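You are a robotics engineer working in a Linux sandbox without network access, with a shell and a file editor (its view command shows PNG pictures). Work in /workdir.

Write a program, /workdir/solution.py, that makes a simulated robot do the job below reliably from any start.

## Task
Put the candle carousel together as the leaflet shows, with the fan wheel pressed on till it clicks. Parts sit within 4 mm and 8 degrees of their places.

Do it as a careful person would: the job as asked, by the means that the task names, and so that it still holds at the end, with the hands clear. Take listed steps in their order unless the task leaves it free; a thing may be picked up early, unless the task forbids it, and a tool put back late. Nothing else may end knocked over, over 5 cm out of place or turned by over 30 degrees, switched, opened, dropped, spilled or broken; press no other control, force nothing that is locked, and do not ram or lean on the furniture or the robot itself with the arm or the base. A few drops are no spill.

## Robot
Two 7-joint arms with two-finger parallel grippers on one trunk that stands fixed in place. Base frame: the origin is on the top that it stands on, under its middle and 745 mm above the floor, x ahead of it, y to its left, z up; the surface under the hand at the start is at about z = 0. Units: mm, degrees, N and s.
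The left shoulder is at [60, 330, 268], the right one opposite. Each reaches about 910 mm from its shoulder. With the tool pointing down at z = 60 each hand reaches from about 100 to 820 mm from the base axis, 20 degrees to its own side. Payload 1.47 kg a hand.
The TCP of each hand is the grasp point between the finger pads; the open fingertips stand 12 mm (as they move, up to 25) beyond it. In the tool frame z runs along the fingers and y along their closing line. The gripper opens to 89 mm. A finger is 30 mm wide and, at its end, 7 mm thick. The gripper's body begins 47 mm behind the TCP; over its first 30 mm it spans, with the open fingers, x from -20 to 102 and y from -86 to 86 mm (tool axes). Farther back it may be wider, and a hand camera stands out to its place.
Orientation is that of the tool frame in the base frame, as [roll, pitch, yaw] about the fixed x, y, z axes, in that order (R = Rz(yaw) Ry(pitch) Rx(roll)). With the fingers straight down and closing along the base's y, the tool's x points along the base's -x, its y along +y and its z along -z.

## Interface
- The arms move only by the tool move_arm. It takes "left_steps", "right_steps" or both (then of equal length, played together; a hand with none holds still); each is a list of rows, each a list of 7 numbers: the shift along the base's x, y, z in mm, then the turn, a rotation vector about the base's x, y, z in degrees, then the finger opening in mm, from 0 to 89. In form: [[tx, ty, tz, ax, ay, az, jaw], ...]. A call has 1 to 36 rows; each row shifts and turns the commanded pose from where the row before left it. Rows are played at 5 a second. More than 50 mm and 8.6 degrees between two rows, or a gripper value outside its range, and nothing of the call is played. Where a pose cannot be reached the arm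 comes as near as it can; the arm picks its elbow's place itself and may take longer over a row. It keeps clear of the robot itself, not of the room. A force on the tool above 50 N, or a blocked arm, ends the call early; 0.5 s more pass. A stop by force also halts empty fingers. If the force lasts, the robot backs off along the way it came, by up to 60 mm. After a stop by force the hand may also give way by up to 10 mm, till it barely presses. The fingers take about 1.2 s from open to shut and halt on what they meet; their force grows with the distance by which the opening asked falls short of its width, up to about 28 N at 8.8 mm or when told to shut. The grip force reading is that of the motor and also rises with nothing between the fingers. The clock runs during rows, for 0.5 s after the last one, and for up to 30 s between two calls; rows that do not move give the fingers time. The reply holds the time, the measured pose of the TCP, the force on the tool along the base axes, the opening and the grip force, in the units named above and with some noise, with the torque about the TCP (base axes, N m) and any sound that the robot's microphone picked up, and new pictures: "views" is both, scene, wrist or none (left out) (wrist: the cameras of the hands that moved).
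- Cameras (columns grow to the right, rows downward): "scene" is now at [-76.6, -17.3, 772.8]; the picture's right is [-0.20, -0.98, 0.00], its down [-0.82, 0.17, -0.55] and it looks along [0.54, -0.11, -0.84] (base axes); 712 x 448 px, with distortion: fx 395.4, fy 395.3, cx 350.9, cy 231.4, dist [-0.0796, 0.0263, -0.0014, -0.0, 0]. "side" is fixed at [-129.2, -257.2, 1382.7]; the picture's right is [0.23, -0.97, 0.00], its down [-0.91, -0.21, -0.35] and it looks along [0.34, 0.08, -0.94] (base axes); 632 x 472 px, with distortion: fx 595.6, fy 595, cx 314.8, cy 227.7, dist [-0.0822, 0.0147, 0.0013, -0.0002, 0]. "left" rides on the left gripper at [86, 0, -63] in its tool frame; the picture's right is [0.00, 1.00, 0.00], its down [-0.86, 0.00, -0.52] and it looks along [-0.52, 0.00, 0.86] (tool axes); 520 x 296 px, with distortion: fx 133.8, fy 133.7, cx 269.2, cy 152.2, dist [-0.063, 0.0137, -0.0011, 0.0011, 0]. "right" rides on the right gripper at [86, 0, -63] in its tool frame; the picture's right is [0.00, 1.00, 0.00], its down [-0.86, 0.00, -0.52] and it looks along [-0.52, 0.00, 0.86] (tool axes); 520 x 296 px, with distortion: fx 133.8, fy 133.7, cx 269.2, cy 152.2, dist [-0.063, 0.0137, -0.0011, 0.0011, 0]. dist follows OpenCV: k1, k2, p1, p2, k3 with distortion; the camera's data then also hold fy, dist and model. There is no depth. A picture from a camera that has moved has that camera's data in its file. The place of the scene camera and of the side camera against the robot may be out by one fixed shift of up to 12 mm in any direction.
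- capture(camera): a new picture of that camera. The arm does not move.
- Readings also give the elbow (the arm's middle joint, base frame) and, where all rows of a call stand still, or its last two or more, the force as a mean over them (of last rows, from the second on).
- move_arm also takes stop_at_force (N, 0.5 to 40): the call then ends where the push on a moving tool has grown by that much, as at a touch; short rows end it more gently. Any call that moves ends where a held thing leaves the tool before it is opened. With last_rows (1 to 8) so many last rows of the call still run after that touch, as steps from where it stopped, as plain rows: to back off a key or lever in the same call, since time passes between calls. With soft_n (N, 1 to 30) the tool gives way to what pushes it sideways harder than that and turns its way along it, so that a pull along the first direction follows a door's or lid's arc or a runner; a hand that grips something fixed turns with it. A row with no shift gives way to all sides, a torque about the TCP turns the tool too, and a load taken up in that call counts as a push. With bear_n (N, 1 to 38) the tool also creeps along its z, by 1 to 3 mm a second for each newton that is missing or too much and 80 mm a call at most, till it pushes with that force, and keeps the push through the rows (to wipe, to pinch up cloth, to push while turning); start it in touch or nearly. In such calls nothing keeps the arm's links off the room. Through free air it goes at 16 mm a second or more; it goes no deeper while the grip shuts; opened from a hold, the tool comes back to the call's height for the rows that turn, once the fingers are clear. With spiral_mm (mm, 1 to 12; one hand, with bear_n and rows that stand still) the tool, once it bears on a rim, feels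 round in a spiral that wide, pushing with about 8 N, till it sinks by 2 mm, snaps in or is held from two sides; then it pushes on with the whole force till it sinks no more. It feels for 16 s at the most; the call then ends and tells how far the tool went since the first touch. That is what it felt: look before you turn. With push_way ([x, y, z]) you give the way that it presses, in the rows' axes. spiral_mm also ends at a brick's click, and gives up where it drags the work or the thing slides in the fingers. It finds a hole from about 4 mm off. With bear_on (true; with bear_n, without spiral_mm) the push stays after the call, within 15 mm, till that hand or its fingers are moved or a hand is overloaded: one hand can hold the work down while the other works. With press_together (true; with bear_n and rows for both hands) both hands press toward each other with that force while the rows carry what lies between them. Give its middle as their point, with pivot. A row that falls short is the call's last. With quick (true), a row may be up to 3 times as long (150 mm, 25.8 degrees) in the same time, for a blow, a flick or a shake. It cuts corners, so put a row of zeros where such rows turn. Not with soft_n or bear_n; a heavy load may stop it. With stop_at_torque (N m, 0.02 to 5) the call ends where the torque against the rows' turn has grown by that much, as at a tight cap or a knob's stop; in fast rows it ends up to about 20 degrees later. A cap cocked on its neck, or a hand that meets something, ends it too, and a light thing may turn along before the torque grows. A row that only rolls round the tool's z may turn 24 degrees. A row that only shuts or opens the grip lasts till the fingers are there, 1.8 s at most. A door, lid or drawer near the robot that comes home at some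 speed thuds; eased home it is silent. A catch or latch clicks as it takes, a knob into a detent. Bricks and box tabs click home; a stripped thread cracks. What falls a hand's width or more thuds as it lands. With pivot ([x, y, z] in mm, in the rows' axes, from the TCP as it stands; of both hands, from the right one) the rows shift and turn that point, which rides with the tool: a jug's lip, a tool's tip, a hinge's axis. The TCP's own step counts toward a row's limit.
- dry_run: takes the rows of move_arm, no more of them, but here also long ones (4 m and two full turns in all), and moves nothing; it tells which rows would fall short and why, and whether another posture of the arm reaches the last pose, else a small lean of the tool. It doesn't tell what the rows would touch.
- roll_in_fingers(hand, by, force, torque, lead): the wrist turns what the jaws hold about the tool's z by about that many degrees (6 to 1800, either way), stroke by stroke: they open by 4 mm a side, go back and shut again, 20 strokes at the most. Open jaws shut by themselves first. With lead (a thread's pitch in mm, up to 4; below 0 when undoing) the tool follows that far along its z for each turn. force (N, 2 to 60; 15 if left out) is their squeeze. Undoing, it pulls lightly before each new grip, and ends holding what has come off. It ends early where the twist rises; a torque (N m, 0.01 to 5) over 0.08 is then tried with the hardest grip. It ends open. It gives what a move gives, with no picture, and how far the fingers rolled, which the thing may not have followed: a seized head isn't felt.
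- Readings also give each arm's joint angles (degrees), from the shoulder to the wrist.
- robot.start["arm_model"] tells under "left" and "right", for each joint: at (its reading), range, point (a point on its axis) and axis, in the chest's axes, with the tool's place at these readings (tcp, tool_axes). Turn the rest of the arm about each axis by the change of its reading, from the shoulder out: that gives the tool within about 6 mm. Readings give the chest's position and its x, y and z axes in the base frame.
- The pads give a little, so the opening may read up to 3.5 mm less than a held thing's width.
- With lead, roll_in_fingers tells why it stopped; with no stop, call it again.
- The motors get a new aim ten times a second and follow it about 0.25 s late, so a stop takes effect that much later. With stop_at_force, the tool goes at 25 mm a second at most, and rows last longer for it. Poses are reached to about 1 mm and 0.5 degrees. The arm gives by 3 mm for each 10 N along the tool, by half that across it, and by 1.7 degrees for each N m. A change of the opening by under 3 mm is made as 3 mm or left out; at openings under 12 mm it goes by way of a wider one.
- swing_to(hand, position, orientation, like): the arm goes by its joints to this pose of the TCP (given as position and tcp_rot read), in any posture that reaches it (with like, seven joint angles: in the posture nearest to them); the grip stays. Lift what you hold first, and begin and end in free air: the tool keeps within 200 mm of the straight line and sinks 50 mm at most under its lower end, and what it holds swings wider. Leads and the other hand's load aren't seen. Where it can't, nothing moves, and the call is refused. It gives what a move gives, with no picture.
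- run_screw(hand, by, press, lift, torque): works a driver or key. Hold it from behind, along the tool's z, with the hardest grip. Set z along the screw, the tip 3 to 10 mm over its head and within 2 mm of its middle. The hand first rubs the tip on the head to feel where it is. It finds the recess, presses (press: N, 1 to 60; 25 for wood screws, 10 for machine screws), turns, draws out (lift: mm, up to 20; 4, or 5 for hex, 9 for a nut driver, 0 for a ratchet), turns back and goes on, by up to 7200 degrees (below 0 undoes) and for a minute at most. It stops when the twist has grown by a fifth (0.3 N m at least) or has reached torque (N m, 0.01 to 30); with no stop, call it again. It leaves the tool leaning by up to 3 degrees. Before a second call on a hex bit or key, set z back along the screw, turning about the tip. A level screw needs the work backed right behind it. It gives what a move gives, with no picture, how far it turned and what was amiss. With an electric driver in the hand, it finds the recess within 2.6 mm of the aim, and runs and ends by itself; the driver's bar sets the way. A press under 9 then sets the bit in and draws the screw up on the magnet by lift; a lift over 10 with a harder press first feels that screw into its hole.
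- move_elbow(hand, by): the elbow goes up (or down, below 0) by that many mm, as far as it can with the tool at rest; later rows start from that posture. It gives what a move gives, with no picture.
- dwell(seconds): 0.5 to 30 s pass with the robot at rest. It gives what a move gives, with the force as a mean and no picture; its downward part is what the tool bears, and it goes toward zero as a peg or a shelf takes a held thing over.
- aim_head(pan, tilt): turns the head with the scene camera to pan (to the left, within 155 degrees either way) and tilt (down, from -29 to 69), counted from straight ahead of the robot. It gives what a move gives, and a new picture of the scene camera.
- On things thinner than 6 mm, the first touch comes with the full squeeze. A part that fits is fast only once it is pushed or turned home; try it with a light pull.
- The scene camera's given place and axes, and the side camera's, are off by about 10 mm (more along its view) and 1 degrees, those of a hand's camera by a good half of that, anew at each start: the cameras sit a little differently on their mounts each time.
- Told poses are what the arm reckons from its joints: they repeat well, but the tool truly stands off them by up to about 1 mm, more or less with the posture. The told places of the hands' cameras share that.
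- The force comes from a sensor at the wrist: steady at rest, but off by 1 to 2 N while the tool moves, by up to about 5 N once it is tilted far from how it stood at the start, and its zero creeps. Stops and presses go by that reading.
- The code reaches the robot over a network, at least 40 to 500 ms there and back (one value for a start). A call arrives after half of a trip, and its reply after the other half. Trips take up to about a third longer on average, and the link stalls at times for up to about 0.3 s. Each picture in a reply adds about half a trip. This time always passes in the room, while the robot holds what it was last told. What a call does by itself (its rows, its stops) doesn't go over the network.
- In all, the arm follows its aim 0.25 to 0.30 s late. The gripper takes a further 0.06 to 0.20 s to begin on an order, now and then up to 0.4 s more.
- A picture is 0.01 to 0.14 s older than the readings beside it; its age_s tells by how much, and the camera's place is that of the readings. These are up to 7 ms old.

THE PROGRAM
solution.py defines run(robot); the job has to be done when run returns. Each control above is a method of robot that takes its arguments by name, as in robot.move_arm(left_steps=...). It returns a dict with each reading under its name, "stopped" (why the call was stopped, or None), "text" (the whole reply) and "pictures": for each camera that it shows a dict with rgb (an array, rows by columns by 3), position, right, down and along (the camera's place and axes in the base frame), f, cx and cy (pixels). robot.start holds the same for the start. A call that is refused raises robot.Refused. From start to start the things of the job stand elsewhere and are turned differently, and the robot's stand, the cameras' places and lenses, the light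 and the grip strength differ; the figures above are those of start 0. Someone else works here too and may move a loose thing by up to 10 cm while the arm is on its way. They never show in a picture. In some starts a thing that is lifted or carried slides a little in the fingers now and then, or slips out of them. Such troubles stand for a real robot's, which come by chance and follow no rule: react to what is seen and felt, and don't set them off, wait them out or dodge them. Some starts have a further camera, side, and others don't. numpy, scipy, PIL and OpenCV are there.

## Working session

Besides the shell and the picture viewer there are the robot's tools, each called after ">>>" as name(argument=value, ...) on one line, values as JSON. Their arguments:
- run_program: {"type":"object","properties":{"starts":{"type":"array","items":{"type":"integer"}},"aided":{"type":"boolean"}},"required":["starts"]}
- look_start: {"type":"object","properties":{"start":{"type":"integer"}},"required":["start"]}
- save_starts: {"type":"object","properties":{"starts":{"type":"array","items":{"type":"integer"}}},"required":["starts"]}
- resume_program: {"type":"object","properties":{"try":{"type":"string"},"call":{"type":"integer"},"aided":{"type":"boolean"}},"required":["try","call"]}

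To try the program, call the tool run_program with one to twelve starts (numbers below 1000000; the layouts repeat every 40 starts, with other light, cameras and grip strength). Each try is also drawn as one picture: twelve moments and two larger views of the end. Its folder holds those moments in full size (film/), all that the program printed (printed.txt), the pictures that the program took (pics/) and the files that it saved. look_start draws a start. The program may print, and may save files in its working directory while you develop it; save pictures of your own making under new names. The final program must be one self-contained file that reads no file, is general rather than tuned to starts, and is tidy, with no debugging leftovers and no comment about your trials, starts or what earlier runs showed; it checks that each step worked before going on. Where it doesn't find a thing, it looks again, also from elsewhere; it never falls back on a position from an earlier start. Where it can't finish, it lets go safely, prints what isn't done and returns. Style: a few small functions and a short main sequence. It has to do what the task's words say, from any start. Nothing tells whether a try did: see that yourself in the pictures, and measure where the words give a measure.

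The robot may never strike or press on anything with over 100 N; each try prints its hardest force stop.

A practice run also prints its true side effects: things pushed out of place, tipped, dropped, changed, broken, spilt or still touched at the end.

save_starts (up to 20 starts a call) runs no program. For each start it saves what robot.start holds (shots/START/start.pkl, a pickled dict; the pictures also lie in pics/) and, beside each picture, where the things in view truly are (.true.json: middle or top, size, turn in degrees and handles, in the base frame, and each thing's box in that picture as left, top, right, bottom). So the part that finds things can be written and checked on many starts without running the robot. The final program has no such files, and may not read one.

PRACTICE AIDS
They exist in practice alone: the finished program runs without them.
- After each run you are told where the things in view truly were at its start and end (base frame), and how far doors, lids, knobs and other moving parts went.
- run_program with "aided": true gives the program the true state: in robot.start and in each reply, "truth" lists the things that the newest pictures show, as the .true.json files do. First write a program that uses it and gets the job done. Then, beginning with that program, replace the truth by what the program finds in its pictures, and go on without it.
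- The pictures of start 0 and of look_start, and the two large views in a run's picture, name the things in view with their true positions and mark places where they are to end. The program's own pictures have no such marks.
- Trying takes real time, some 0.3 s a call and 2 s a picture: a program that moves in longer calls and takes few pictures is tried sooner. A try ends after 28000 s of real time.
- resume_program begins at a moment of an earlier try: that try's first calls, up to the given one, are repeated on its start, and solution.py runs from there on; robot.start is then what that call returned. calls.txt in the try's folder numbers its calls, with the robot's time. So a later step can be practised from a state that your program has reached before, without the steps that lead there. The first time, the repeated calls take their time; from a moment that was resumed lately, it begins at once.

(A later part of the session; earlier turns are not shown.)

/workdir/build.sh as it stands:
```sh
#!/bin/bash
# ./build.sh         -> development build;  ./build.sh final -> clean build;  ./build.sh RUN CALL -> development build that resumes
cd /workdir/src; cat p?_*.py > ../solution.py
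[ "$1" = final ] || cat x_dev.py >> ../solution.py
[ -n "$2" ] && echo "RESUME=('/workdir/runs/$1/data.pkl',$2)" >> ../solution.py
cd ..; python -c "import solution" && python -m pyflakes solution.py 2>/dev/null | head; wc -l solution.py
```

```bash
cd /workdir; grep -HE "leant|touch|REFUSED|Traceback|SHORT|thud" runs/06[23]*/trace.txt | cut -c1-200 | head -40; grep -HE "stopped:" runs/06[23]*/trace.txt | grep -v "changed by as much" | cut -c1-220; grep -n -B14 "did not get to its place" runs/063_start327/trace.txt | head -24 | cut -c1-180; cat src/p0_geometry.py | head -50; cat a61.py
```

```text
runs/062_start315/trace.txt: 127  226   SHORT L [-3.4  5.1 -8.4  0.   0.   0. ] [ 51.8  70.9   0.3  22.8  -2.  116.2  -3.6]
runs/062_start315/trace.txt: 189  303     SHORT R [ 0.5  1.3 -6.7  0.2 -0.2  0.1] [ 48.3  38.5  -1.3  89.5 -11.4  90.1 -15.2]
runs/062_start315/trace.txt: 383  525     SHORT L [-0.2 -0.1 -7.2  0.   0.   0. ] [51.  42.8  2.1 79.2 -2.9 67.8 -6.8]
runs/062_start315/trace.txt: 425  569     SHORT R [ -0.3  -0.2 -11.7  -0.1  -0.    0. ] [ 41.5  23.6   1.6 110.9  -3.9  54.8 -14. ]
runs/062_start315/trace.txt: 456  597     SHORT L [ 1.1  0.2 -5.1  0.5 -0.1 -0.1] [ 59.7  14.2   6.5 125.7 -29.8  46.3 -62.6]
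runs/062_start315/trace.txt: 464  607     SHORT L [  0.   -0.1 -10.4  -0.    0.1  -0.1] [ 59.4  15.2   6.8 125.9 -30.7  45.3 -61.6]
runs/062_start315/trace.txt: 520  664   SHORT R [ -1.8  -1.8 -10.7  -0.    0.4   0.1] [ 32.8  -8.6   5.2 129.8   1.2  59.  -52.8]
runs/062_start318/trace.txt: 360  481     SHORT L [ -0.4  -0.2 -11.    0.1  -0.1  -0. ] [50.  37.3  2.9 88.8 -2.  63.2 -0.8]
runs/062_start318/trace.txt: 402  526     SHORT R [ -0.4  -0.6 -13.8  -0.4   0.2  -0.1] [ 46.3  22.1   1.  113.3  -4.4  54.6 -15.6]
runs/062_start318/trace.txt: 433  560     SHORT L [ -0.2  -0.6 -10.9   0.2  -0.1   0. ] [ 65.4  14.5   3.4 126.4 -27.1  47.5 -55.4]
runs/062_start318/trace.txt: 473  599   SHORT L [ 0.5  0.7 -4.5 -0.2  0.1 -0. ] [ 49.7   4.4   2.3 111.5  -0.2  64.   -2.3]
runs/062_start318/trace.txt: 492  619   SHORT L [ -1.2   1.5 -10.6   0.4   0.7   0.1] [ 47.3   5.7   4.6 113.6  -0.2  61.5 -37.9]
runs/062_start318/trace.txt: 724  882   SHORT L [-0.4  0.7 -3.9  0.   0.   0. ] [ 49.   -2.3   4.9 116.5   0.2  65.8  29.3]
runs/062_start318/trace.txt: 805  991     SHORT L [ -0.1  -0.5 -42.6  -0.   -0.   -0. ] [ 76.6   8.8   3.6 120.2   2.   50.3 118.2]
runs/062_start318/trace.txt: 828 1014     SHORT L [-2.6  3.3 -0.4 -0.   0.1  0.1] [ 22.9  56.3   6.6  20.3  38.8 124.2  73.8]
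runs/062_start355/trace.txt: 496  631     SHORT L [-1.   1.6 -8.9 -0.2 -0.2 -0. ] [54.6 70.   3.2 24.5 -3.3 85.3 -4.2]
runs/062_start355/trace.txt: 507  651   SHORT L [-0.  -0.6 -5.5 -0.1  0.2 -0. ] [ 48.    8.7   2.8 106.3  -0.5  64.4  -9.8]
runs/062_start355/trace.txt: 526  672   SHORT R [-2.2 -1.3 -9.3  0.1  0.5 -0.1] [ 33.7  -8.7   4.2 129.7   1.1  59.3 -52.6]
runs/062_start358/trace.txt: 134  222     SHORT L [ 0.9 -0.8 -6.8  0.3  0.2 -0. ] [51.4 48.5  1.8 71.5 -2.  89.8 -0.9]
runs/062_start358/trace.txt: 136  224   SHORT L [-1.4  2.  -3.3  0.   0.   0. ] [ 51.7  54.8   2.   51.2  -2.1 103.7  -1.1]
runs/062_start358/trace.txt: 471  582     SHORT L [ -1.1   1.  -17.5   0.1   0.    0. ] [54.4 71.9  4.3 22.3 -4.  86.  -4. ]
runs/062_start358/trace.txt: 502  623   SHORT L [-1.8  1.2 -9.9  0.3  0.2 -0.4] [ 48.5   5.2   3.7 114.2  -0.4  61.  -38.1]
runs/062_start358/trace.txt: 654  783   SHORT L [-0.6  0.7 -3.9 -0.1 -0.1  0. ] [  44.5    9.5    5.9  102.    -0.6   68.5 -153.5]
runs/062_start358/trace.txt: 731  873   SHORT L [-0.4  0.3 -4.3 -0.   0.2  0. ] [ 48.5  -1.9   5.3 115.7   0.8  66.9  29.9]
runs/062_start358/trace.txt: 947 1134   SHORT L [-1.2  0.8 -4.4  0.   0.   0. ] [ 48.6   3.7   0.  109.3  -1.6  67.   85.5]
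runs/063_start324/trace.txt: 213  407     SHORT L [ 0.5  0.9 -4.7 -0.3  0.3 -0.1] [ 62.5  23.2   2.6 112.9 -23.8  54.2 -51.3]
runs/063_start324/trace.txt: 509  719     SHORT R [  0.7  -0.7 -13.5  -0.5  -0.1  -0.1] [ 47.7  15.4   4.6 123.7 -10.   49.2 -32.8]
runs/063_start324/trace.txt: 598  801     SHORT L [-1.4  1.9 -9.2  0.   0.  -0. ] [55.1 71.3  0.2 22.1 -0.2 86.7 -4.6]
runs/063_start324/trace.txt: 610  824   SHORT L [-0.7  1.4 -3.7 -0.1  0.   0. ] [ 54.4   5.6  -1.  110.2   0.1  64.3  25.7]
runs/063_start324/trace.txt: 630  845   SHORT R [ -2.4  -1.3 -10.   -0.2   0.2   0.1] [ 38.3 -13.1   2.9 134.3   0.8  59.1 -49.4]
runs/063_start324/trace.txt: 802 1072     heard: thud
runs/063_start324/trace.txt: 989 1317     REFUSED swing_to it found no way there; nothing moved
runs/063_start324/trace.txt: 990 1318     SHORT L [  3.9  -6.2 -10.8  -3.3   0.2   7.6] [ 55.6  73.6  -1.6  20.6  -6.2  67.4 145.7]
runs/063_start324/trace.txt: 991 1323     SHORT L [  2.4  -0.6 -11.2  -0.   -0.   -0.1] [ 63.6  45.9 -10.5  26.1  -0.4  90.2 146.2]
runs/063_start324/trace.txt:1028 1368     SHORT L [-0.4  0.7 -4.6 -0.2  0.3 -0. ] [58.7 21.7 -6.  87.8  1.5 81.7 -5.8]
runs/063_start324/trace.txt:1059 1416   SHORT L [-1.1  0.9 -4.5  0.   0.   0. ] [57.  22.9 -3.8 80.1  0.5 87.4 -4.6]
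runs/063_start325/trace.txt: 413  611     SHORT R [  0.1   0.3 -10.8  -0.1   0.1  -0. ] [ 44.9  10.8  -0.3 129.6  -2.   48.3 -11. ]
runs/063_start325/trace.txt: 476  666     SHORT L [  0.2  -0.5 -11.    0.2   0.1   0.1] [ 70.9  13.5   4.4 128.8 -32.4  41.4 -67.6]
runs/063_start325/trace.txt: 530  722   SHORT L [ -1.2   2.2 -10.2   0.1   0.5   0.3] [ 59.5   7.8  -0.4 110.9   0.5  61.6 -30.8]
runs/063_start326/trace.txt: 472  653   SHORT L [ -1.9   1.9 -10.4  -0.    0.2   0.1] [ 51.9  -2.    6.3 122.7   0.4  59.4 -32. ]
runs/062_start355/trace.txt: 606  759     stopped: move_arm stopped in row 11 (right hand): the held thing left the tool; the commanded pose is now the measured one
runs/063_start324/trace.txt: 802 1072     stopped: swing_to stopped (right hand): the held thing left the tool; the commanded pose is now the measured one
709- 688  935       picture 144 R [ 268.3 -610.4   69.6 -137.8  -11.   -80.5] 
710- 688  935       fit take [ 1.1  2.5  0.  -0.   0.   0. ] 0.49
711- 691  937       hold R w1.6 [-2.2 -1.4  0.7 -0.  -0.  -0. ] 
712- 693  939     load vane 0.30 [-0.7  0.4  0.3]
713- 693  939   hover R vane
714- 693  939   hand_over R vane
715- 695  945     take L vane[ 365.7 -338.8  180.8  -39.5   17.1  -25.2] s0.71 cost 2.3 w10 tip[22.   0.  13.8] z[ 0.  0. -1.] lean 42
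716- 700  950       picture 145 L [ 423.9 -308.8  233.8 -140.5  -17.   155. ] 
717- 701  951       picture 146 R [ 433.6 -388.2  172.9 -102.3   15.4  -35.2] 
718- 701  952       hold R w1.6 [ 2.6 -0.3 -2.9  0.2  1.1  0.2] 
719- 701  952       measure_held R -> 
720- 701  952       fit take [ 0.  -0.2 -0.3  2.7 -0.8 -1.2] 0.59
721- 702  952       SHORT L [ 7.3 14.7 13.8 -2.5  0.8  2.1] [  46.6   67.3    4.1   22.3   38.6   87.9 -151.3]
722- 703  953       SHORT L [ 6.3 13.9 12.7 -2.4  0.8  2. ] [  46.8   67.2    3.9   22.7   38.7   87.8 -151.4]
723: 703  953       !! take the left hand did not get to its place
724: 703  953     !! hand_over the left hand did not get to its place
725: 703  953   !! mount the left hand did not get to its place
"""Put the candle carousel together.

Every part has a shape model. The hand cameras find it and fit that shape to their
pictures; a grasp is chosen that is free both where the part lies and where it goes.
The part is measured again in the fingers, felt into its hole, and checked by eye.
Units are mm, degrees and N. A pose is a 4 x 4 matrix in the robot's base frame.
"""
import collections
import functools
import itertools

import cv2
import numpy as np
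from scipy.linalg import block_diag
from scipy.spatial import cKDTree
from scipy.spatial.distance import cdist
from scipy.spatial.transform import Rotation

UP, FLAT = np.array([0., 0., 1.]), np.array([1., 1., 0.])
CHANCE = np.random.default_rng(0)


class Trouble(Exception):
    """A step did not work; its part has to be looked for and tried again."""


class NoWay(Trouble):
    """No free way leads a hand to its goal."""


def attempt(action, *arguments, tries=1):
    """Carry out an action. Returns whether it worked."""
    for _ in range(tries):
        try:
            action(*arguments)
            return True
        except Trouble as trouble:
            print('Trouble:', trouble)
    return False


# ---------------------------------------------------------------- geometry

def pose(position=(0, 0, 0), rotvec=(0, 0, 0)):
    """One pose, or a stack of them, from positions and rotation vectors in degrees."""
    position, rotvec = np.broadcast_arrays(np.array(position, float), np.array(rotvec, float))
    result = np.zeros(position.shape[:-1] + (4, 4))
    turns = Rotation.from_rotvec(np.radians(rotvec).reshape(-1, 3)).as_matrix()
    result[..., :3, :3] = turns.reshape(position.shape + (3,))
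    result[..., :3, 3] = position
from rv import *
import glob
ims=[]
r=Run('053_start257')
for call in(781,836,846):
    ks=[k for k,p in r.pics.items() if p[2]<=call][-2:]; c,p=r.pic(ks[-1]); pics=[r.pic(k,c)[1] for k in ks]
    own=[t for t in c.loose if t.kind=='finial'][0]; views=c.views(pics,own); c.loose.remove(own)
    e=examine('finial',own.pose,views); print(call,'examine',ypr(e.pose),round(e.sure,2))
    for h in(24.5,21.5,19):
        f=best_fit('finial',[e.pose@pose((0,0,2*h),(180,0,0))],views,(4,3,3,2,2,1.5),FREE); print('   flip',h,ypr(f.pose),round(f.sure,2))
    if call>800: print('   seat',round(best_fit('finial',[raised(c.part('wheel').pose,-9)],views,(3,2,1.5,1.5),(1,1,.3,.3,.3,.3)).sure,2))
    if call==781: ims+=[draw(c,p,[e],150,pad=10) for p in pics]
for d in sorted(glob.glob('runs/03[5-9]_*/data.pkl')+glob.glob('runs/0[45]*/data.pkl')):
    name=d.split('/')[1]
    if 'complete' not in open(f'runs/{name}/printed.txt').read(): continue
    r=Run(name); k=max(r.pics); c,p=r.pic(k)
    if any(t.kind=='wheel' for t in c.built):
        im=draw(c,p,[Thing('finial',raised(c.part('wheel').pose,-9))],150,pad=5,lines=False); cv2.putText(im,name[9:],(3,145),0,.5,(255,255,255)); ims.append(im)
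ims=[i[:,:] if i.shape[1]<=110 else i[:,(i.shape[1]-110)//2:][:,:110] for i in ims]
tile(ims,14)
```

```bash
cd /workdir; cp -r src v/src_063; cat > ends.py <<'E'
# montage of the last wrist pictures of runs: python3 ends.py GLOB
import glob,sys,json,cv2,numpy as np,os,re
ims=[]
for d in sorted(sum([glob.glob('runs/'+g) for g in sys.argv[1:]],[])):
    fs=sorted(glob.glob(d+'/pics/*.png'),key=lambda f:int(os.path.basename(f).split('_')[0]))[-2:]
    for f in fs:
        im=cv2.imread(f).astype(float); h,w=im.shape[:2]
        im=im[0:230,w//2-100:w//2+115]; im=(255*(im/np.percentile(im,99.5)).clip(0,1)**.8).astype(np.uint8)[::-1,::-1]
        im=cv2.resize(im,None,fx=1.2,fy=1.2,interpolation=cv2.INTER_CUBIC); cv2.putText(im,d.split('start')[1],(3,16),0,.6,(255,255,255),2); ims.append(im)
cols=6; h,w=ims[0].shape[:2]; M=np.zeros((-(-len(ims)//cols)*h,cols*w,3),np.uint8)
for k,i in enumerate(ims): M[k//cols*h:k//cols*h+h,k%cols*w:k%cols*w+w]=i
cv2.imwrite('v/m.png',M)
E
python3 ends.py '063_*'
```

```text
(no output)
```

View /workdir/v/m.png

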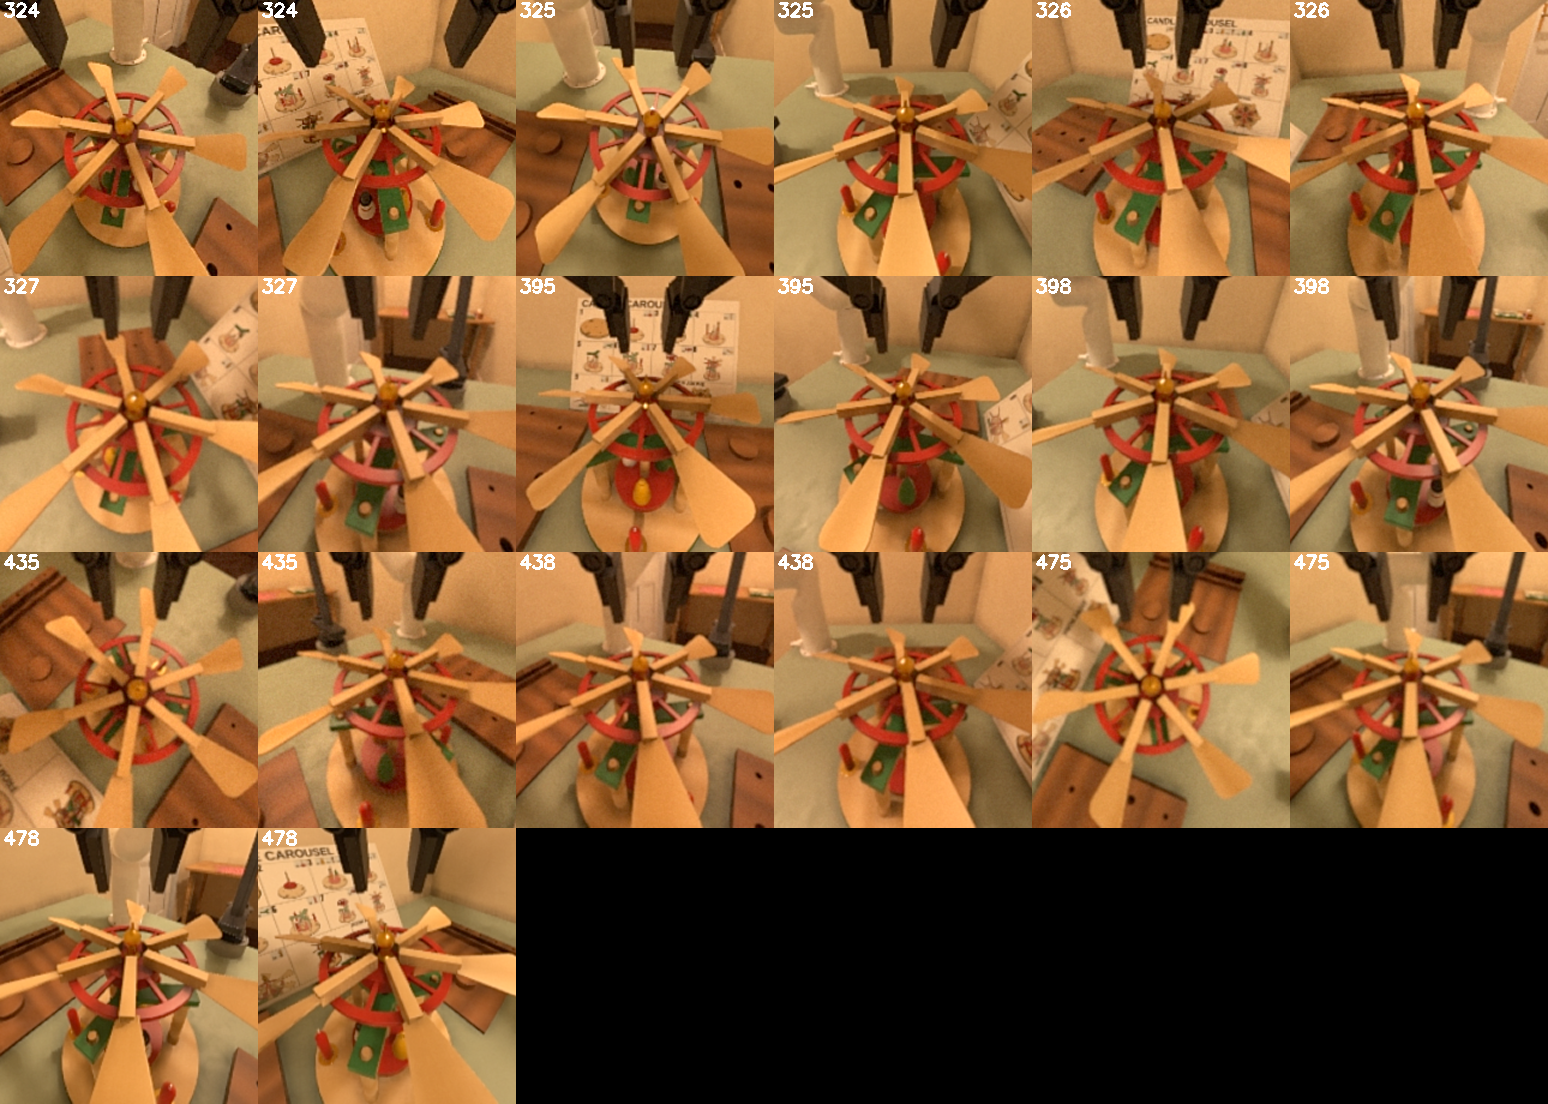

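```bash
cd /workdir; ./build.sh final; awk 'length>132' solution.py | head; grep -nE "open\(|pickle|import os|Dev\b" solution.py; python3 -m pyflakes solution.py 2>&1 | head; cp solution.py v/solution_064_final.py
```

```text
1906 solution.py
1581:def ways_into_the_open(cell, part):
1630:    for shift in ways_into_the_open(cell, part):
python3.13: No module named pyflakes
```

>>> run_program(starts=[328,329,330,331,332,333,334,335,336,337,338,339])

```text
start 328: the program ran to its end; ended at 1864 s after 928 calls; force stops 0; side effects: none; picture: runs/064_start328/film.png
truly, at the start (base frame, mm): carousel base middle [295.0, -110.0, 9.0], turned -90.0 degrees; red turntable middle [404.0, 85.0, 87.0], turned -90.0 degrees; wooden fir middle [426.0, -36.0, 31.0], turned 95.0 degrees; wooden snowman middle [243.0, 310.0, 28.0], turned -110.0 degrees; wooden bell middle [329.0, 302.0, 25.0], turned 163.0 degrees; turned post middle [433.0, 180.0, 71.0], turned -90.0 degrees; red candle middle [302.0, 60.0, 41.0], turned -90.0 degrees; turned post middle [403.0, 235.0, 71.0], turned -90.0 degrees; red candle middle [302.0, 120.0, 41.0], turned -90.0 degrees; turned post middle [368.0, 180.0, 71.0], turned -90.0 degrees; red candle middle [301.0, 180.0, 41.0], turned -90.0 degrees; green crown piece middle [267.0, -290.0, 31.0], turned -31.0 degrees; fan vane middle [161.0, -435.0, 15.0], turned -7.0 degrees; fan vane middle [346.0, -578.0, 9.0], turned -113.0 degrees; fan vane middle [306.0, -439.0, 29.0], turned 89.0 degrees; fan vane middle [350.0, -440.0, 29.0], turned 89.0 degrees
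truly, at the end (base frame, mm): carousel base middle [295.0, -110.0, 9.0], turned -90.0 degrees; red turntable middle [295.0, -110.0, 84.0], turned -91.0 degrees; wooden fir middle [310.0, -138.0, 56.0], turned 164.0 degrees; wooden snowman middle [311.0, -84.0, 53.0], turned -83.0 degrees; wooden bell middle [264.0, -110.0, 49.0], turned -35.0 degrees; turned post middle [359.0, -110.0, 68.0], turned -84.0 degrees; red candle middle [337.0, -182.0, 41.0], turned -86.0 degrees; turned post middle [263.0, -54.0, 68.0], turned 79.0 degrees; red candle middle [337.0, -38.0, 41.0], turned -97.0 degrees; turned post middle [263.0, -166.0, 68.0], turned 167.0 degrees; red candle middle [212.0, -110.0, 41.0], turned 130.0 degrees; green crown piece middle [309.0, -111.0, 123.0], turned -90.0 degrees; fan vane middle [295.0, -42.0, 181.0], turned 91.0 degrees; fan vane middle [354.0, -76.0, 181.0], turned 31.0 degrees; fan vane middle [236.0, -145.0, 181.0], turned -150.0 degrees; fan vane middle [354.0, -144.0, 181.0], turned -29.0 degrees
Trouble: the other hand cannot take the vane
Trouble: the vane is not where it was
The carousel is complete.

start 329: the program ran to its end; ended at 1801 s after 851 calls; force stops 0; side effects: none; picture: runs/064_start329/film.png
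truly, at the start (base frame, mm): carousel base middle [281.0, -63.0, 9.0], turned -94.0 degrees; red turntable middle [525.0, 260.0, 80.0], turned -166.0 degrees; wooden fir middle [202.0, 345.0, 31.0], turned -77.0 degrees; wooden snowman middle [143.0, 133.0, 28.0], turned 92.0 degrees; wooden bell middle [124.0, 176.0, 25.0], turned 86.0 degrees; turned post middle [400.0, 225.0, 71.0], turned -90.0 degrees; red candle middle [268.0, 105.0, 41.0], turned -90.0 degrees; turned post middle [370.0, 280.0, 71.0], turned -90.0 degrees; red candle middle [268.0, 165.0, 41.0], turned -90.0 degrees; turned post middle [335.0, 225.0, 71.0], turned -90.0 degrees; red candle middle [268.0, 225.0, 41.0], turned -90.0 degrees; green crown piece middle [247.0, -253.0, 31.0], turned -30.0 degrees; fan vane middle [200.0, -402.0, 29.0], turned 90.0 degrees; fan vane middle [128.0, -459.0, 9.0], turned 79.0 degrees; fan vane middle [288.0, -402.0, 29.0], turned 90.0 degrees; fan vane middle [285.0, -528.0, 9.0], turned -118.0 degrees
truly, at the end (base frame, mm): carousel base middle [281.0, -63.0, 9.0], turned -94.0 degrees; red turntable middle [282.0, -63.0, 84.0], turned 144.0 degrees; wooden fir middle [294.0, -91.0, 56.0], turned -155.0 degrees; wooden snowman middle [300.0, -37.0, 53.0], turned 113.0 degrees; wooden bell middle [251.0, -60.0, 49.0], turned -15.0 degrees; turned post middle [245.0, -116.0, 68.0], turned -146.0 degrees; red candle middle [317.0, -138.0, 41.0], turned -114.0 degrees; turned post middle [254.0, -5.0, 68.0], turned -45.0 degrees; red candle middle [328.0, 6.0, 41.0], turned -118.0 degrees; turned post middle [345.0, -68.0, 68.0], turned -152.0 degrees; red candle middle [198.0, -57.0, 41.0], turned 121.0 degrees; green crown piece middle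 [275.0, -51.0, 123.0], turned 26.0 degrees; fan vane middle [277.0, -131.0, 181.0], turned -94.0 degrees; fan vane middle [287.0, 5.0, 181.0], turned 85.0 degrees; fan vane middle [220.0, -92.0, 181.0], turned -155.0 degrees; fan vane middle [338.0, -101.0, 181.0], turned -34.0 degrees
The carousel is complete.

start 330: the program ran to its end; ended at 1620 s after 838 calls; force stops 0; side effects: none; picture: runs/064_start330/film.png
truly, at the start (base frame, mm): carousel base middle [345.0, -60.0, 9.0], turned -90.0 degrees; red turntable middle [470.0, 130.0, 87.0], turned -90.0 degrees; wooden fir middle [212.0, -64.0, 31.0], turned -88.0 degrees; wooden snowman middle [258.0, 267.0, 28.0], turned -46.0 degrees; wooden bell middle [394.0, 351.0, 25.0], turned 22.0 degrees; turned post middle [500.0, 225.0, 71.0], turned -90.0 degrees; red candle middle [368.0, 105.0, 41.0], turned -90.0 degrees; turned post middle [470.0, 280.0, 71.0], turned -90.0 degrees; red candle middle [368.0, 165.0, 41.0], turned -90.0 degrees; turned post middle [435.0, 225.0, 71.0], turned -90.0 degrees; red candle middle [368.0, 225.0, 41.0], turned -90.0 degrees; green crown piece middle [347.0, -253.0, 31.0], turned -30.0 degrees; fan vane middle [300.0, -402.0, 29.0], turned 90.0 degrees; fan vane middle [344.0, -402.0, 29.0], turned 90.0 degrees; fan vane middle [258.0, -493.0, 9.0], turned 165.0 degrees; fan vane middle [434.0, -429.0, 17.0], turned -8.0 degrees
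truly, at the end (base frame, mm): carousel base middle [345.0, -60.0, 9.0], turned -90.0 degrees; red turntable middle [345.0, -60.0, 84.0], turned -89.0 degrees; wooden fir middle [361.0, -86.0, 56.0], turned -52.0 degrees; wooden snowman middle [360.0, -33.0, 53.0], turned 6.0 degrees; wooden bell middle [314.0, -60.0, 49.0], turned -173.0 degrees; turned post middle [313.0, -115.0, 68.0], turned -138.0 degrees; red candle middle [386.0, -132.0, 41.0], turned -88.0 degrees; turned post middle [313.0, -4.0, 68.0], turned 11.0 degrees; red candle middle [387.0, 12.0, 41.0], turned -105.0 degrees; turned post middle [409.0, -60.0, 68.0], turned -152.0 degrees; red candle middle [262.0, -60.0, 41.0], turned 135.0 degrees; green crown piece middle [338.0, -48.0, 123.0], turned 30.0 degrees; fan vane middle [345.0, -128.0, 181.0], turned -90.0 degrees; fan vane middle [286.0, -94.0, 181.0], turned -150.0 degrees; fan vane middle [345.0, 8.0, 181.0], turned 90.0 degrees; fan vane middle [404.0, -94.0, 181.0], turned -30.0 degrees
Trouble: there is no room to grip the vane
The carousel is complete.

start 331: the program ran to its end; ended at 2093 s after 1166 calls; force stops 0; side effects: none; picture: runs/064_start331/film.png
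truly, at the start (base frame, mm): carousel base middle [295.0, -110.0, 9.0], turned -90.0 degrees; red turntable middle [420.0, 80.0, 87.0], turned -90.0 degrees; wooden fir middle [243.0, -6.0, 18.0], turned -121.0 degrees; wooden snowman middle [177.0, 41.0, 28.0], turned -2.0 degrees; wooden bell middle [419.0, 315.0, 25.0], turned 126.0 degrees; turned post middle [450.0, 175.0, 71.0], turned -90.0 degrees; red candle middle [318.0, 55.0, 41.0], turned -90.0 degrees; turned post middle [420.0, 230.0, 71.0], turned -90.0 degrees; red candle middle [318.0, 115.0, 41.0], turned -90.0 degrees; turned post middle [385.0, 175.0, 71.0], turned -90.0 degrees; red candle middle [318.0, 175.0, 41.0], turned -90.0 degrees; green crown piece middle [297.0, -303.0, 31.0], turned -30.0 degrees; fan vane middle [409.0, -577.0, 9.0], turned -116.0 degrees; fan vane middle [294.0, -452.0, 29.0], turned 90.0 degrees; fan vane middle [202.0, -529.0, 9.0], turned -55.0 degrees; fan vane middle [382.0, -452.0, 29.0], turned 90.0 degrees
truly, at the end (base frame, mm): carousel base middle [295.0, -111.0, 9.0], turned -90.0 degrees; red turntable middle [296.0, -111.0, 84.0], turned -90.0 degrees; wooden fir middle [311.0, -138.0, 56.0], turned 137.0 degrees; wooden snowman middle [311.0, -84.0, 53.0], turned -31.0 degrees; wooden bell middle [264.0, -111.0, 49.0], turned -57.0 degrees; turned post middle [359.0, -111.0, 68.0], turned -80.0 degrees; red candle middle [337.0, -183.0, 41.0], turned -96.0 degrees; turned post middle [263.0, -56.0, 68.0], turned 73.0 degrees; red candle middle [337.0, -39.0, 41.0], turned -104.0 degrees; turned post middle [264.0, -166.0, 68.0], turned 160.0 degrees; red candle middle [213.0, -111.0, 41.0], turned 141.0 degrees; green crown piece middle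 [289.0, -99.0, 123.0], turned 30.0 degrees; fan vane middle [353.0, -147.0, 181.0], turned -32.0 degrees; fan vane middle [235.0, -142.0, 181.0], turned -152.0 degrees; fan vane middle [238.0, -75.0, 181.0], turned 149.0 degrees; fan vane middle [292.0, -179.0, 181.0], turned -93.0 degrees
Trouble: the vane slipped out
Trouble: the right hand was held up: stopped (right hand): the held thing left the tool; the commanded pose is now the measured one
The carousel is complete.

start 332: the program ran to its end; ended at 1613 s after 783 calls; force stops 0; side effects: none; picture: runs/064_start332/film.png
truly, at the start (base frame, mm): carousel base middle [389.0, -60.0, 9.0], turned -88.0 degrees; red turntable middle [470.0, 130.0, 87.0], turned -90.0 degrees; wooden fir middle [552.0, 182.0, 31.0], turned 150.0 degrees; wooden snowman middle [213.0, 5.0, 28.0], turned 154.0 degrees; wooden bell middle [241.0, 73.0, 25.0], turned 19.0 degrees; turned post middle [500.0, 225.0, 71.0], turned -90.0 degrees; red candle middle [368.0, 105.0, 41.0], turned -90.0 degrees; turned post middle [470.0, 280.0, 71.0], turned -90.0 degrees; red candle middle [368.0, 165.0, 41.0], turned -90.0 degrees; turned post middle [435.0, 225.0, 71.0], turned -90.0 degrees; red candle middle [368.0, 225.0, 41.0], turned -90.0 degrees; green crown piece middle [347.0, -253.0, 31.0], turned -30.0 degrees; fan vane middle [300.0, -402.0, 29.0], turned 90.0 degrees; fan vane middle [344.0, -402.0, 29.0], turned 90.0 degrees; fan vane middle [467.0, -476.0, 21.0], turned 95.0 degrees; fan vane middle [376.0, -529.0, 9.0], turned -112.0 degrees
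truly, at the end (base frame, mm): carousel base middle [389.0, -60.0, 9.0], turned -88.0 degrees; red turntable middle [389.0, -60.0, 84.0], turned -88.0 degrees; wooden fir middle [405.0, -86.0, 56.0], turned 34.0 degrees; wooden snowman middle [403.0, -33.0, 53.0], turned 151.0 degrees; wooden bell middle [358.0, -61.0, 49.0], turned -137.0 degrees; turned post middle [358.0, -116.0, 68.0], turned -136.0 degrees; red candle middle [432.0, -131.0, 41.0], turned -85.0 degrees; turned post middle [355.0, -6.0, 68.0], turned 14.0 degrees; red candle middle [428.0, 13.0, 41.0], turned -101.0 degrees; turned post middle [453.0, -58.0, 68.0], turned -148.0 degrees; red candle middle [305.0, -62.0, 41.0], turned 136.0 degrees; green crown piece middle [381.0, -48.0, 123.0], turned 32.0 degrees; fan vane middle [390.0, -128.0, 181.0], turned -89.0 degrees; fan vane middle [331.0, -95.0, 181.0], turned -149.0 degrees; fan vane middle [448.0, -92.0, 181.0], turned -29.0 degrees; fan vane middle [446.0, -24.0, 181.0], turned 32.0 degrees
The carousel is complete.

start 333: the program ran to its end; ended at 1450 s after 745 calls; force stops 0; side effects: none; picture: runs/064_start333/film.png
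truly, at the start (base frame, mm): carousel base middle [341.0, -112.0, 9.0], turned -92.0 degrees; red turntable middle [470.0, 80.0, 87.0], turned -90.0 degrees; wooden fir middle [279.0, 308.0, 31.0], turned 63.0 degrees; wooden snowman middle [220.0, 199.0, 28.0], turned -49.0 degrees; wooden bell middle [403.0, 293.0, 25.0], turned -71.0 degrees; turned post middle [500.0, 175.0, 71.0], turned -90.0 degrees; red candle middle [368.0, 55.0, 41.0], turned -90.0 degrees; turned post middle [470.0, 230.0, 71.0], turned -90.0 degrees; red candle middle [368.0, 115.0, 41.0], turned -90.0 degrees; turned post middle [435.0, 175.0, 71.0], turned -90.0 degrees; red candle middle [368.0, 175.0, 41.0], turned -90.0 degrees; green crown piece middle [347.0, -303.0, 31.0], turned -30.0 degrees; fan vane middle [300.0, -452.0, 29.0], turned 90.0 degrees; fan vane middle [306.0, -560.0, 9.0], turned -172.0 degrees; fan vane middle [388.0, -452.0, 29.0], turned 90.0 degrees; fan vane middle [432.0, -452.0, 29.0], turned 90.0 degrees
truly, at the end (base frame, mm): carousel base middle [341.0, -112.0, 9.0], turned -92.0 degrees; red turntable middle [341.0, -111.0, 84.0], turned -90.0 degrees; wooden fir middle [356.0, -138.0, 56.0], turned -17.0 degrees; wooden snowman middle [356.0, -85.0, 53.0], turned 58.0 degrees; wooden bell middle [310.0, -111.0, 49.0], turned 78.0 degrees; turned post middle [307.0, -166.0, 68.0], turned -167.0 degrees; red candle middle [380.0, -185.0, 41.0], turned -84.0 degrees; turned post middle [311.0, -55.0, 68.0], turned 17.0 degrees; red candle middle [385.0, -41.0, 41.0], turned -106.0 degrees; turned post middle [405.0, -114.0, 68.0], turned -147.0 degrees; red candle middle [258.0, -108.0, 41.0], turned 139.0 degrees; green crown piece middle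 [335.0, -99.0, 123.0], turned 28.0 degrees; fan vane middle [281.0, -142.0, 181.0], turned -153.0 degrees; fan vane middle [401.0, -80.0, 181.0], turned 27.0 degrees; fan vane middle [338.0, -179.0, 181.0], turned -92.0 degrees; fan vane middle [284.0, -75.0, 181.0], turned 147.0 degrees
The carousel is complete.

start 334: the program ran to its end; ended at 1761 s after 883 calls; force stops 0; side effects: none; picture: runs/064_start334/film.png
truly, at the start (base frame, mm): carousel base middle [329.0, -59.0, 9.0], turned -179.0 degrees; red turntable middle [470.0, 130.0, 87.0], turned -90.0 degrees; wooden fir middle [148.0, 111.0, 11.0], turned 70.0 degrees; wooden snowman middle [493.0, 328.0, 28.0], turned 104.0 degrees; wooden bell middle [233.0, 164.0, 10.0], turned -93.0 degrees; turned post middle [500.0, 225.0, 71.0], turned -90.0 degrees; red candle middle [368.0, 105.0, 41.0], turned -90.0 degrees; turned post middle [470.0, 280.0, 71.0], turned -90.0 degrees; red candle middle [368.0, 165.0, 41.0], turned -90.0 degrees; turned post middle [435.0, 225.0, 71.0], turned -90.0 degrees; red candle middle [368.0, 225.0, 41.0], turned -90.0 degrees; green crown piece middle [347.0, -253.0, 31.0], turned -30.0 degrees; fan vane middle [333.0, -492.0, 9.0], turned 178.0 degrees; fan vane middle [211.0, -420.0, 9.0], turned 81.0 degrees; fan vane middle [388.0, -402.0, 29.0], turned 90.0 degrees; fan vane middle [432.0, -402.0, 29.0], turned 90.0 degrees
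truly, at the end (base frame, mm): carousel base middle [329.0, -60.0, 9.0], turned -179.0 degrees; red turntable middle [329.0, -60.0, 84.0], turned -60.0 degrees; wooden fir middle [356.0, -75.0, 56.0], turned -29.0 degrees; wooden snowman middle [329.0, -29.0, 53.0], turned 108.0 degrees; wooden bell middle [302.0, -75.0, 49.0], turned -162.0 degrees; turned post middle [384.0, -26.0, 68.0], turned -58.0 degrees; red candle middle [327.0, 24.0, 41.0], turned -71.0 degrees; turned post middle [273.0, -29.0, 68.0], turned 109.0 degrees; red candle middle [402.0, -100.0, 41.0], turned -62.0 degrees; turned post middle [330.0, -124.0, 68.0], turned -172.0 degrees; red candle middle [258.0, -103.0, 41.0], turned 152.0 degrees; green crown piece middle [316.0, -53.0, 123.0], turned 61.0 degrees; fan vane middle [397.0, -59.0, 181.0], turned 0.0 degrees; fan vane middle [362.0, -1.0, 181.0], turned 61.0 degrees; fan vane middle [296.0, -119.0, 181.0], turned -119.0 degrees; fan vane middle [261.0, -60.0, 181.0], turned -179.0 degrees
Trouble: the other hand cannot take the finial
The carousel is complete.

start 335: the program ran to its end; ended at 1822 s after 836 calls; force stops 0; side effects: none; picture: runs/064_start335/film.png
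truly, at the start (base frame, mm): carousel base middle [343.0, -57.0, 9.0], turned -89.0 degrees; red turntable middle [467.0, 123.0, 87.0], turned -90.0 degrees; wooden fir middle [494.0, -87.0, 31.0], turned 128.0 degrees; wooden snowman middle [238.0, 250.0, 28.0], turned -90.0 degrees; wooden bell middle [229.0, 121.0, 10.0], turned 76.0 degrees; turned post middle [497.0, 218.0, 71.0], turned -90.0 degrees; red candle middle [365.0, 97.0, 41.0], turned -90.0 degrees; turned post middle [467.0, 273.0, 71.0], turned -90.0 degrees; red candle middle [365.0, 157.0, 41.0], turned -90.0 degrees; turned post middle [432.0, 217.0, 71.0], turned -90.0 degrees; red candle middle [365.0, 217.0, 41.0], turned -90.0 degrees; green crown piece middle [347.0, -253.0, 31.0], turned -30.0 degrees; fan vane middle [433.0, -529.0, 9.0], turned -91.0 degrees; fan vane middle [635.0, -386.0, 9.0], turned -14.0 degrees; fan vane middle [345.0, -431.0, 30.0], turned -121.0 degrees; fan vane middle [203.0, -441.0, 9.0], turned -178.0 degrees
truly, at the end (base frame, mm): carousel base middle [343.0, -57.0, 9.0], turned -89.0 degrees; red turntable middle [343.0, -57.0, 84.0], turned -86.0 degrees; wooden fir middle [361.0, -83.0, 56.0], turned -141.0 degrees; wooden snowman middle [357.0, -29.0, 53.0], turned -49.0 degrees; wooden bell middle [312.0, -59.0, 49.0], turned 20.0 degrees; turned post middle [312.0, -113.0, 68.0], turned -139.0 degrees; red candle middle [385.0, -129.0, 41.0], turned -94.0 degrees; turned post middle [311.0, -2.0, 68.0], turned -37.0 degrees; red candle middle [384.0, 15.0, 41.0], turned -103.0 degrees; turned post middle [407.0, -57.0, 68.0], turned -153.0 degrees; red candle middle [260.0, -58.0, 41.0], turned 138.0 degrees; green crown piece middle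 [357.0, -57.0, 123.0], turned -89.0 degrees; fan vane middle [402.0, -23.0, 181.0], turned 31.0 degrees; fan vane middle [342.0, 11.0, 181.0], turned 91.0 degrees; fan vane middle [344.0, -125.0, 181.0], turned -89.0 degrees; fan vane middle [284.0, -25.0, 181.0], turned 151.0 degrees
The carousel is complete.

start 336: the program ran to its end; ended at 1782 s after 923 calls; force stops 0; side effects: none; picture: runs/064_start336/film.png
truly, at the start (base frame, mm): carousel base middle [331.0, -64.0, 9.0], turned -87.0 degrees; red turntable middle [415.0, 424.0, 80.0], turned -86.0 degrees; wooden fir middle [478.0, 48.0, 31.0], turned -120.0 degrees; wooden snowman middle [218.0, 225.0, 11.0], turned -98.0 degrees; wooden bell middle [564.0, 311.0, 25.0], turned 24.0 degrees; turned post middle [500.0, 225.0, 71.0], turned -90.0 degrees; red candle middle [368.0, 105.0, 41.0], turned -90.0 degrees; turned post middle [470.0, 280.0, 71.0], turned -90.0 degrees; red candle middle [368.0, 165.0, 41.0], turned -90.0 degrees; turned post middle [435.0, 225.0, 71.0], turned -90.0 degrees; red candle middle [368.0, 225.0, 41.0], turned -90.0 degrees; green crown piece middle [347.0, -253.0, 31.0], turned -30.0 degrees; fan vane middle [253.0, -417.0, 15.0], turned -25.0 degrees; fan vane middle [344.0, -402.0, 29.0], turned 90.0 degrees; fan vane middle [388.0, -402.0, 29.0], turned 90.0 degrees; fan vane middle [438.0, -522.0, 9.0], turned -147.0 degrees
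truly, at the end (base frame, mm): carousel base middle [332.0, -64.0, 9.0], turned -87.0 degrees; red turntable middle [332.0, -65.0, 84.0], turned 159.0 degrees; wooden fir middle [351.0, -88.0, 56.0], turned -87.0 degrees; wooden snowman middle [343.0, -36.0, 53.0], turned 114.0 degrees; wooden bell middle [301.0, -69.0, 49.0], turned -177.0 degrees; turned post middle [303.0, -121.0, 68.0], turned -136.0 degrees; red candle middle [370.0, 10.0, 41.0], turned -96.0 degrees; turned post middle [297.0, -11.0, 68.0], turned -33.0 degrees; red candle middle [377.0, -134.0, 41.0], turned -68.0 degrees; turned post middle [395.0, -61.0, 68.0], turned -139.0 degrees; red candle middle [248.0, -69.0, 41.0], turned 147.0 degrees; green crown piece middle [324.0, -53.0, 123.0], turned 33.0 degrees; fan vane middle [392.0, -95.0, 181.0], turned -27.0 degrees; fan vane middle [275.0, -101.0, 181.0], turned -147.0 degrees; fan vane middle [335.0, -132.0, 181.0], turned -87.0 degrees; fan vane middle [388.0, -27.0, 181.0], turned 33.0 degrees
Trouble: the other hand cannot take the vane
The carousel is complete.

start 337: the program ran to its end; ended at 2293 s after 1012 calls; force stops 0; side effects: none; picture: runs/064_start337/film.png
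truly, at the start (base frame, mm): carousel base middle [307.0, -60.0, 9.0], turned -83.0 degrees; red turntable middle [470.0, 130.0, 87.0], turned -90.0 degrees; wooden fir middle [473.0, 357.0, 31.0], turned 53.0 degrees; wooden snowman middle [350.0, 355.0, 28.0], turned -76.0 degrees; wooden bell middle [512.0, 38.0, 25.0], turned 129.0 degrees; turned post middle [500.0, 225.0, 71.0], turned -90.0 degrees; red candle middle [368.0, 105.0, 41.0], turned -90.0 degrees; turned post middle [470.0, 280.0, 71.0], turned -90.0 degrees; red candle middle [368.0, 165.0, 41.0], turned -90.0 degrees; turned post middle [435.0, 225.0, 71.0], turned -90.0 degrees; red candle middle [368.0, 225.0, 41.0], turned -90.0 degrees; green crown piece middle [347.0, -253.0, 31.0], turned -30.0 degrees; fan vane middle [277.0, -389.0, 12.0], turned 177.0 degrees; fan vane middle [435.0, -508.0, 9.0], turned 147.0 degrees; fan vane middle [207.0, -485.0, 11.0], turned 165.0 degrees; fan vane middle [596.0, -442.0, 9.0], turned 51.0 degrees
truly, at the end (base frame, mm): carousel base middle [307.0, -60.0, 9.0], turned -83.0 degrees; red turntable middle [307.0, -60.0, 84.0], turned -84.0 degrees; wooden fir middle [325.0, -85.0, 56.0], turned -33.0 degrees; wooden snowman middle [320.0, -32.0, 53.0], turned -36.0 degrees; wooden bell middle [276.0, -63.0, 49.0], turned 94.0 degrees; turned post middle [370.0, -52.0, 68.0], turned -68.0 degrees; red candle middle [339.0, 17.0, 41.0], turned -94.0 degrees; turned post middle [268.0, -8.0, 68.0], turned 122.0 degrees; red candle middle [357.0, -126.0, 41.0], turned -84.0 degrees; turned post middle [282.0, -119.0, 68.0], turned 155.0 degrees; red candle middle [224.0, -71.0, 41.0], turned 127.0 degrees; green crown piece middle [302.0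, -73.0, 123.0], turned -22.0 degrees; fan vane middle [361.0, -18.0, 181.0], turned 38.0 degrees; fan vane middle [299.0, 8.0, 181.0], turned 97.0 degrees; fan vane middle [245.0, -33.0, 181.0], turned 157.0 degrees; fan vane middle [370.0, -86.0, 181.0], turned -23.0 degrees
Trouble: the crown slipped out
Trouble: the vane slipped out
Trouble: the vane is upside down
Trouble: the other hand cannot take the vane
Trouble: the other hand cannot take the finial
The carousel is complete.

start 338: the program ran to its end; ended at 1655 s after 803 calls; force stops 0; side effects: none; picture: runs/064_start338/film.png
truly, at the start (base frame, mm): carousel base middle [286.0, -53.0, 9.0], turned -85.0 degrees; red turntable middle [478.0, -15.0, 80.0], turned 2.0 degrees; wooden fir middle [582.0, 217.0, 31.0], turned -141.0 degrees; wooden snowman middle [262.0, 329.0, 28.0], turned 62.0 degrees; wooden bell middle [366.0, 352.0, 10.0], turned -48.0 degrees; turned post middle [500.0, 225.0, 71.0], turned -90.0 degrees; red candle middle [368.0, 105.0, 41.0], turned -90.0 degrees; turned post middle [470.0, 280.0, 71.0], turned -90.0 degrees; red candle middle [368.0, 165.0, 41.0], turned -90.0 degrees; turned post middle [435.0, 225.0, 71.0], turned -90.0 degrees; red candle middle [368.0, 225.0, 41.0], turned -90.0 degrees; green crown piece middle [340.0, -274.0, 31.0], turned -36.0 degrees; fan vane middle [278.0, -418.0, 29.0], turned 84.0 degrees; fan vane middle [322.0, -423.0, 29.0], turned 84.0 degrees; fan vane middle [203.0, -471.0, 6.0], turned -120.0 degrees; fan vane middle [410.0, -431.0, 29.0], turned 84.0 degrees
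truly, at the end (base frame, mm): carousel base middle [286.0, -53.0, 9.0], turned -85.0 degrees; red turntable middle [287.0, -53.0, 84.0], turned 35.0 degrees; wooden fir middle [304.0, -79.0, 56.0], turned 85.0 degrees; wooden snowman middle [299.0, -25.0, 53.0], turned 69.0 degrees; wooden bell middle [256.0, -56.0, 49.0], turned 109.0 degrees; turned post middle [350.0, -48.0, 68.0], turned -84.0 degrees; red candle middle [334.0, -121.0, 41.0], turned -86.0 degrees; turned post middle [249.0, -1.0, 68.0], turned 123.0 degrees; red candle middle [321.0, 22.0, 41.0], turned -96.0 degrees; turned post middle [260.0, -111.0, 68.0], turned 162.0 degrees; red candle middle [204.0, -61.0, 41.0], turned 143.0 degrees; green crown piece middle [279.0, -42.0, 123.0], turned 35.0 degrees; fan vane middle [231.0, -93.0, 181.0], turned -145.0 degrees; fan vane middle [293.0, -121.0, 181.0], turned -85.0 degrees; fan vane middle [280.0, 14.0, 181.0], turned 95.0 degrees; fan vane middle [225.0, -25.0, 181.0], turned 155.0 degrees
Trouble: there is no room to grip the vane
The carousel is complete.

start 339: the program ran to its end; ended at 2116 s after 889 calls; force stops 0; side effects: none; picture: runs/064_start339/film.png
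truly, at the start (base frame, mm): carousel base middle [345.0, -60.0, 9.0], turned -90.0 degrees; red turntable middle [612.0, 247.0, 80.0], turned 83.0 degrees; wooden fir middle [339.0, 328.0, 31.0], turned 115.0 degrees; wooden snowman middle [486.0, 361.0, 11.0], turned 174.0 degrees; wooden bell middle [211.0, 156.0, 25.0], turned -161.0 degrees; turned post middle [493.0, 209.0, 71.0], turned -93.0 degrees; red candle middle [354.0, 97.0, 41.0], turned -93.0 degrees; turned post middle [466.0, 265.0, 71.0], turned -93.0 degrees; red candle middle [357.0, 156.0, 41.0], turned -93.0 degrees; turned post middle [428.0, 213.0, 71.0], turned -93.0 degrees; red candle middle [361.0, 216.0, 41.0], turned -93.0 degrees; green crown piece middle [347.0, -253.0, 31.0], turned -30.0 degrees; fan vane middle [340.0, -501.0, 9.0], turned -176.0 degrees; fan vane middle [575.0, -498.0, 9.0], turned -10.0 degrees; fan vane middle [388.0, -402.0, 29.0], turned 90.0 degrees; fan vane middle [622.0, -321.0, 9.0], turned -12.0 degrees
truly, at the end (base frame, mm): carousel base middle [345.0, -60.0, 9.0], turned -90.0 degrees; red turntable middle [345.0, -60.0, 84.0], turned 29.0 degrees; wooden fir middle [361.0, -87.0, 56.0], turned 1.0 degrees; wooden snowman middle [361.0, -34.0, 53.0], turned 73.0 degrees; wooden bell middle [315.0, -60.0, 49.0], turned 85.0 degrees; turned post middle [313.0, -116.0, 68.0], turned -138.0 degrees; red candle middle [386.0, 12.0, 41.0], turned -94.0 degrees; turned post middle [313.0, -4.0, 68.0], turned 10.0 degrees; red candle middle [386.0, -132.0, 41.0], turned -96.0 degrees; turned post middle [409.0, -60.0, 68.0], turned -144.0 degrees; red candle middle [262.0, -60.0, 41.0], turned 138.0 degrees; green crown piece middle [338.0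, -48.0, 123.0], turned 30.0 degrees; fan vane middle [345.0, 8.0, 181.0], turned 90.0 degrees; fan vane middle [345.0, -128.0, 181.0], turned -90.0 degrees; fan vane middle [287.0, -94.0, 181.0], turned -150.0 degrees; fan vane middle [287.0, -26.0, 181.0], turned 150.0 degrees
Trouble: the other hand cannot take the vane
The carousel is complete.
```

```bash
cd /workdir; python3 ends.py '064_*'; grep -c . runs/064_start331/calls.txt; head -5 runs/064_start331/calls.txt | cut -c1-200; grep -il "thud" runs/064*/calls.txt
```

```text
1166
1 1.4 s move_arm
2 4.9 s move_arm
3 5.8 s move_elbow
4 6.7 s move_arm
5 10.3 s move_arm
```

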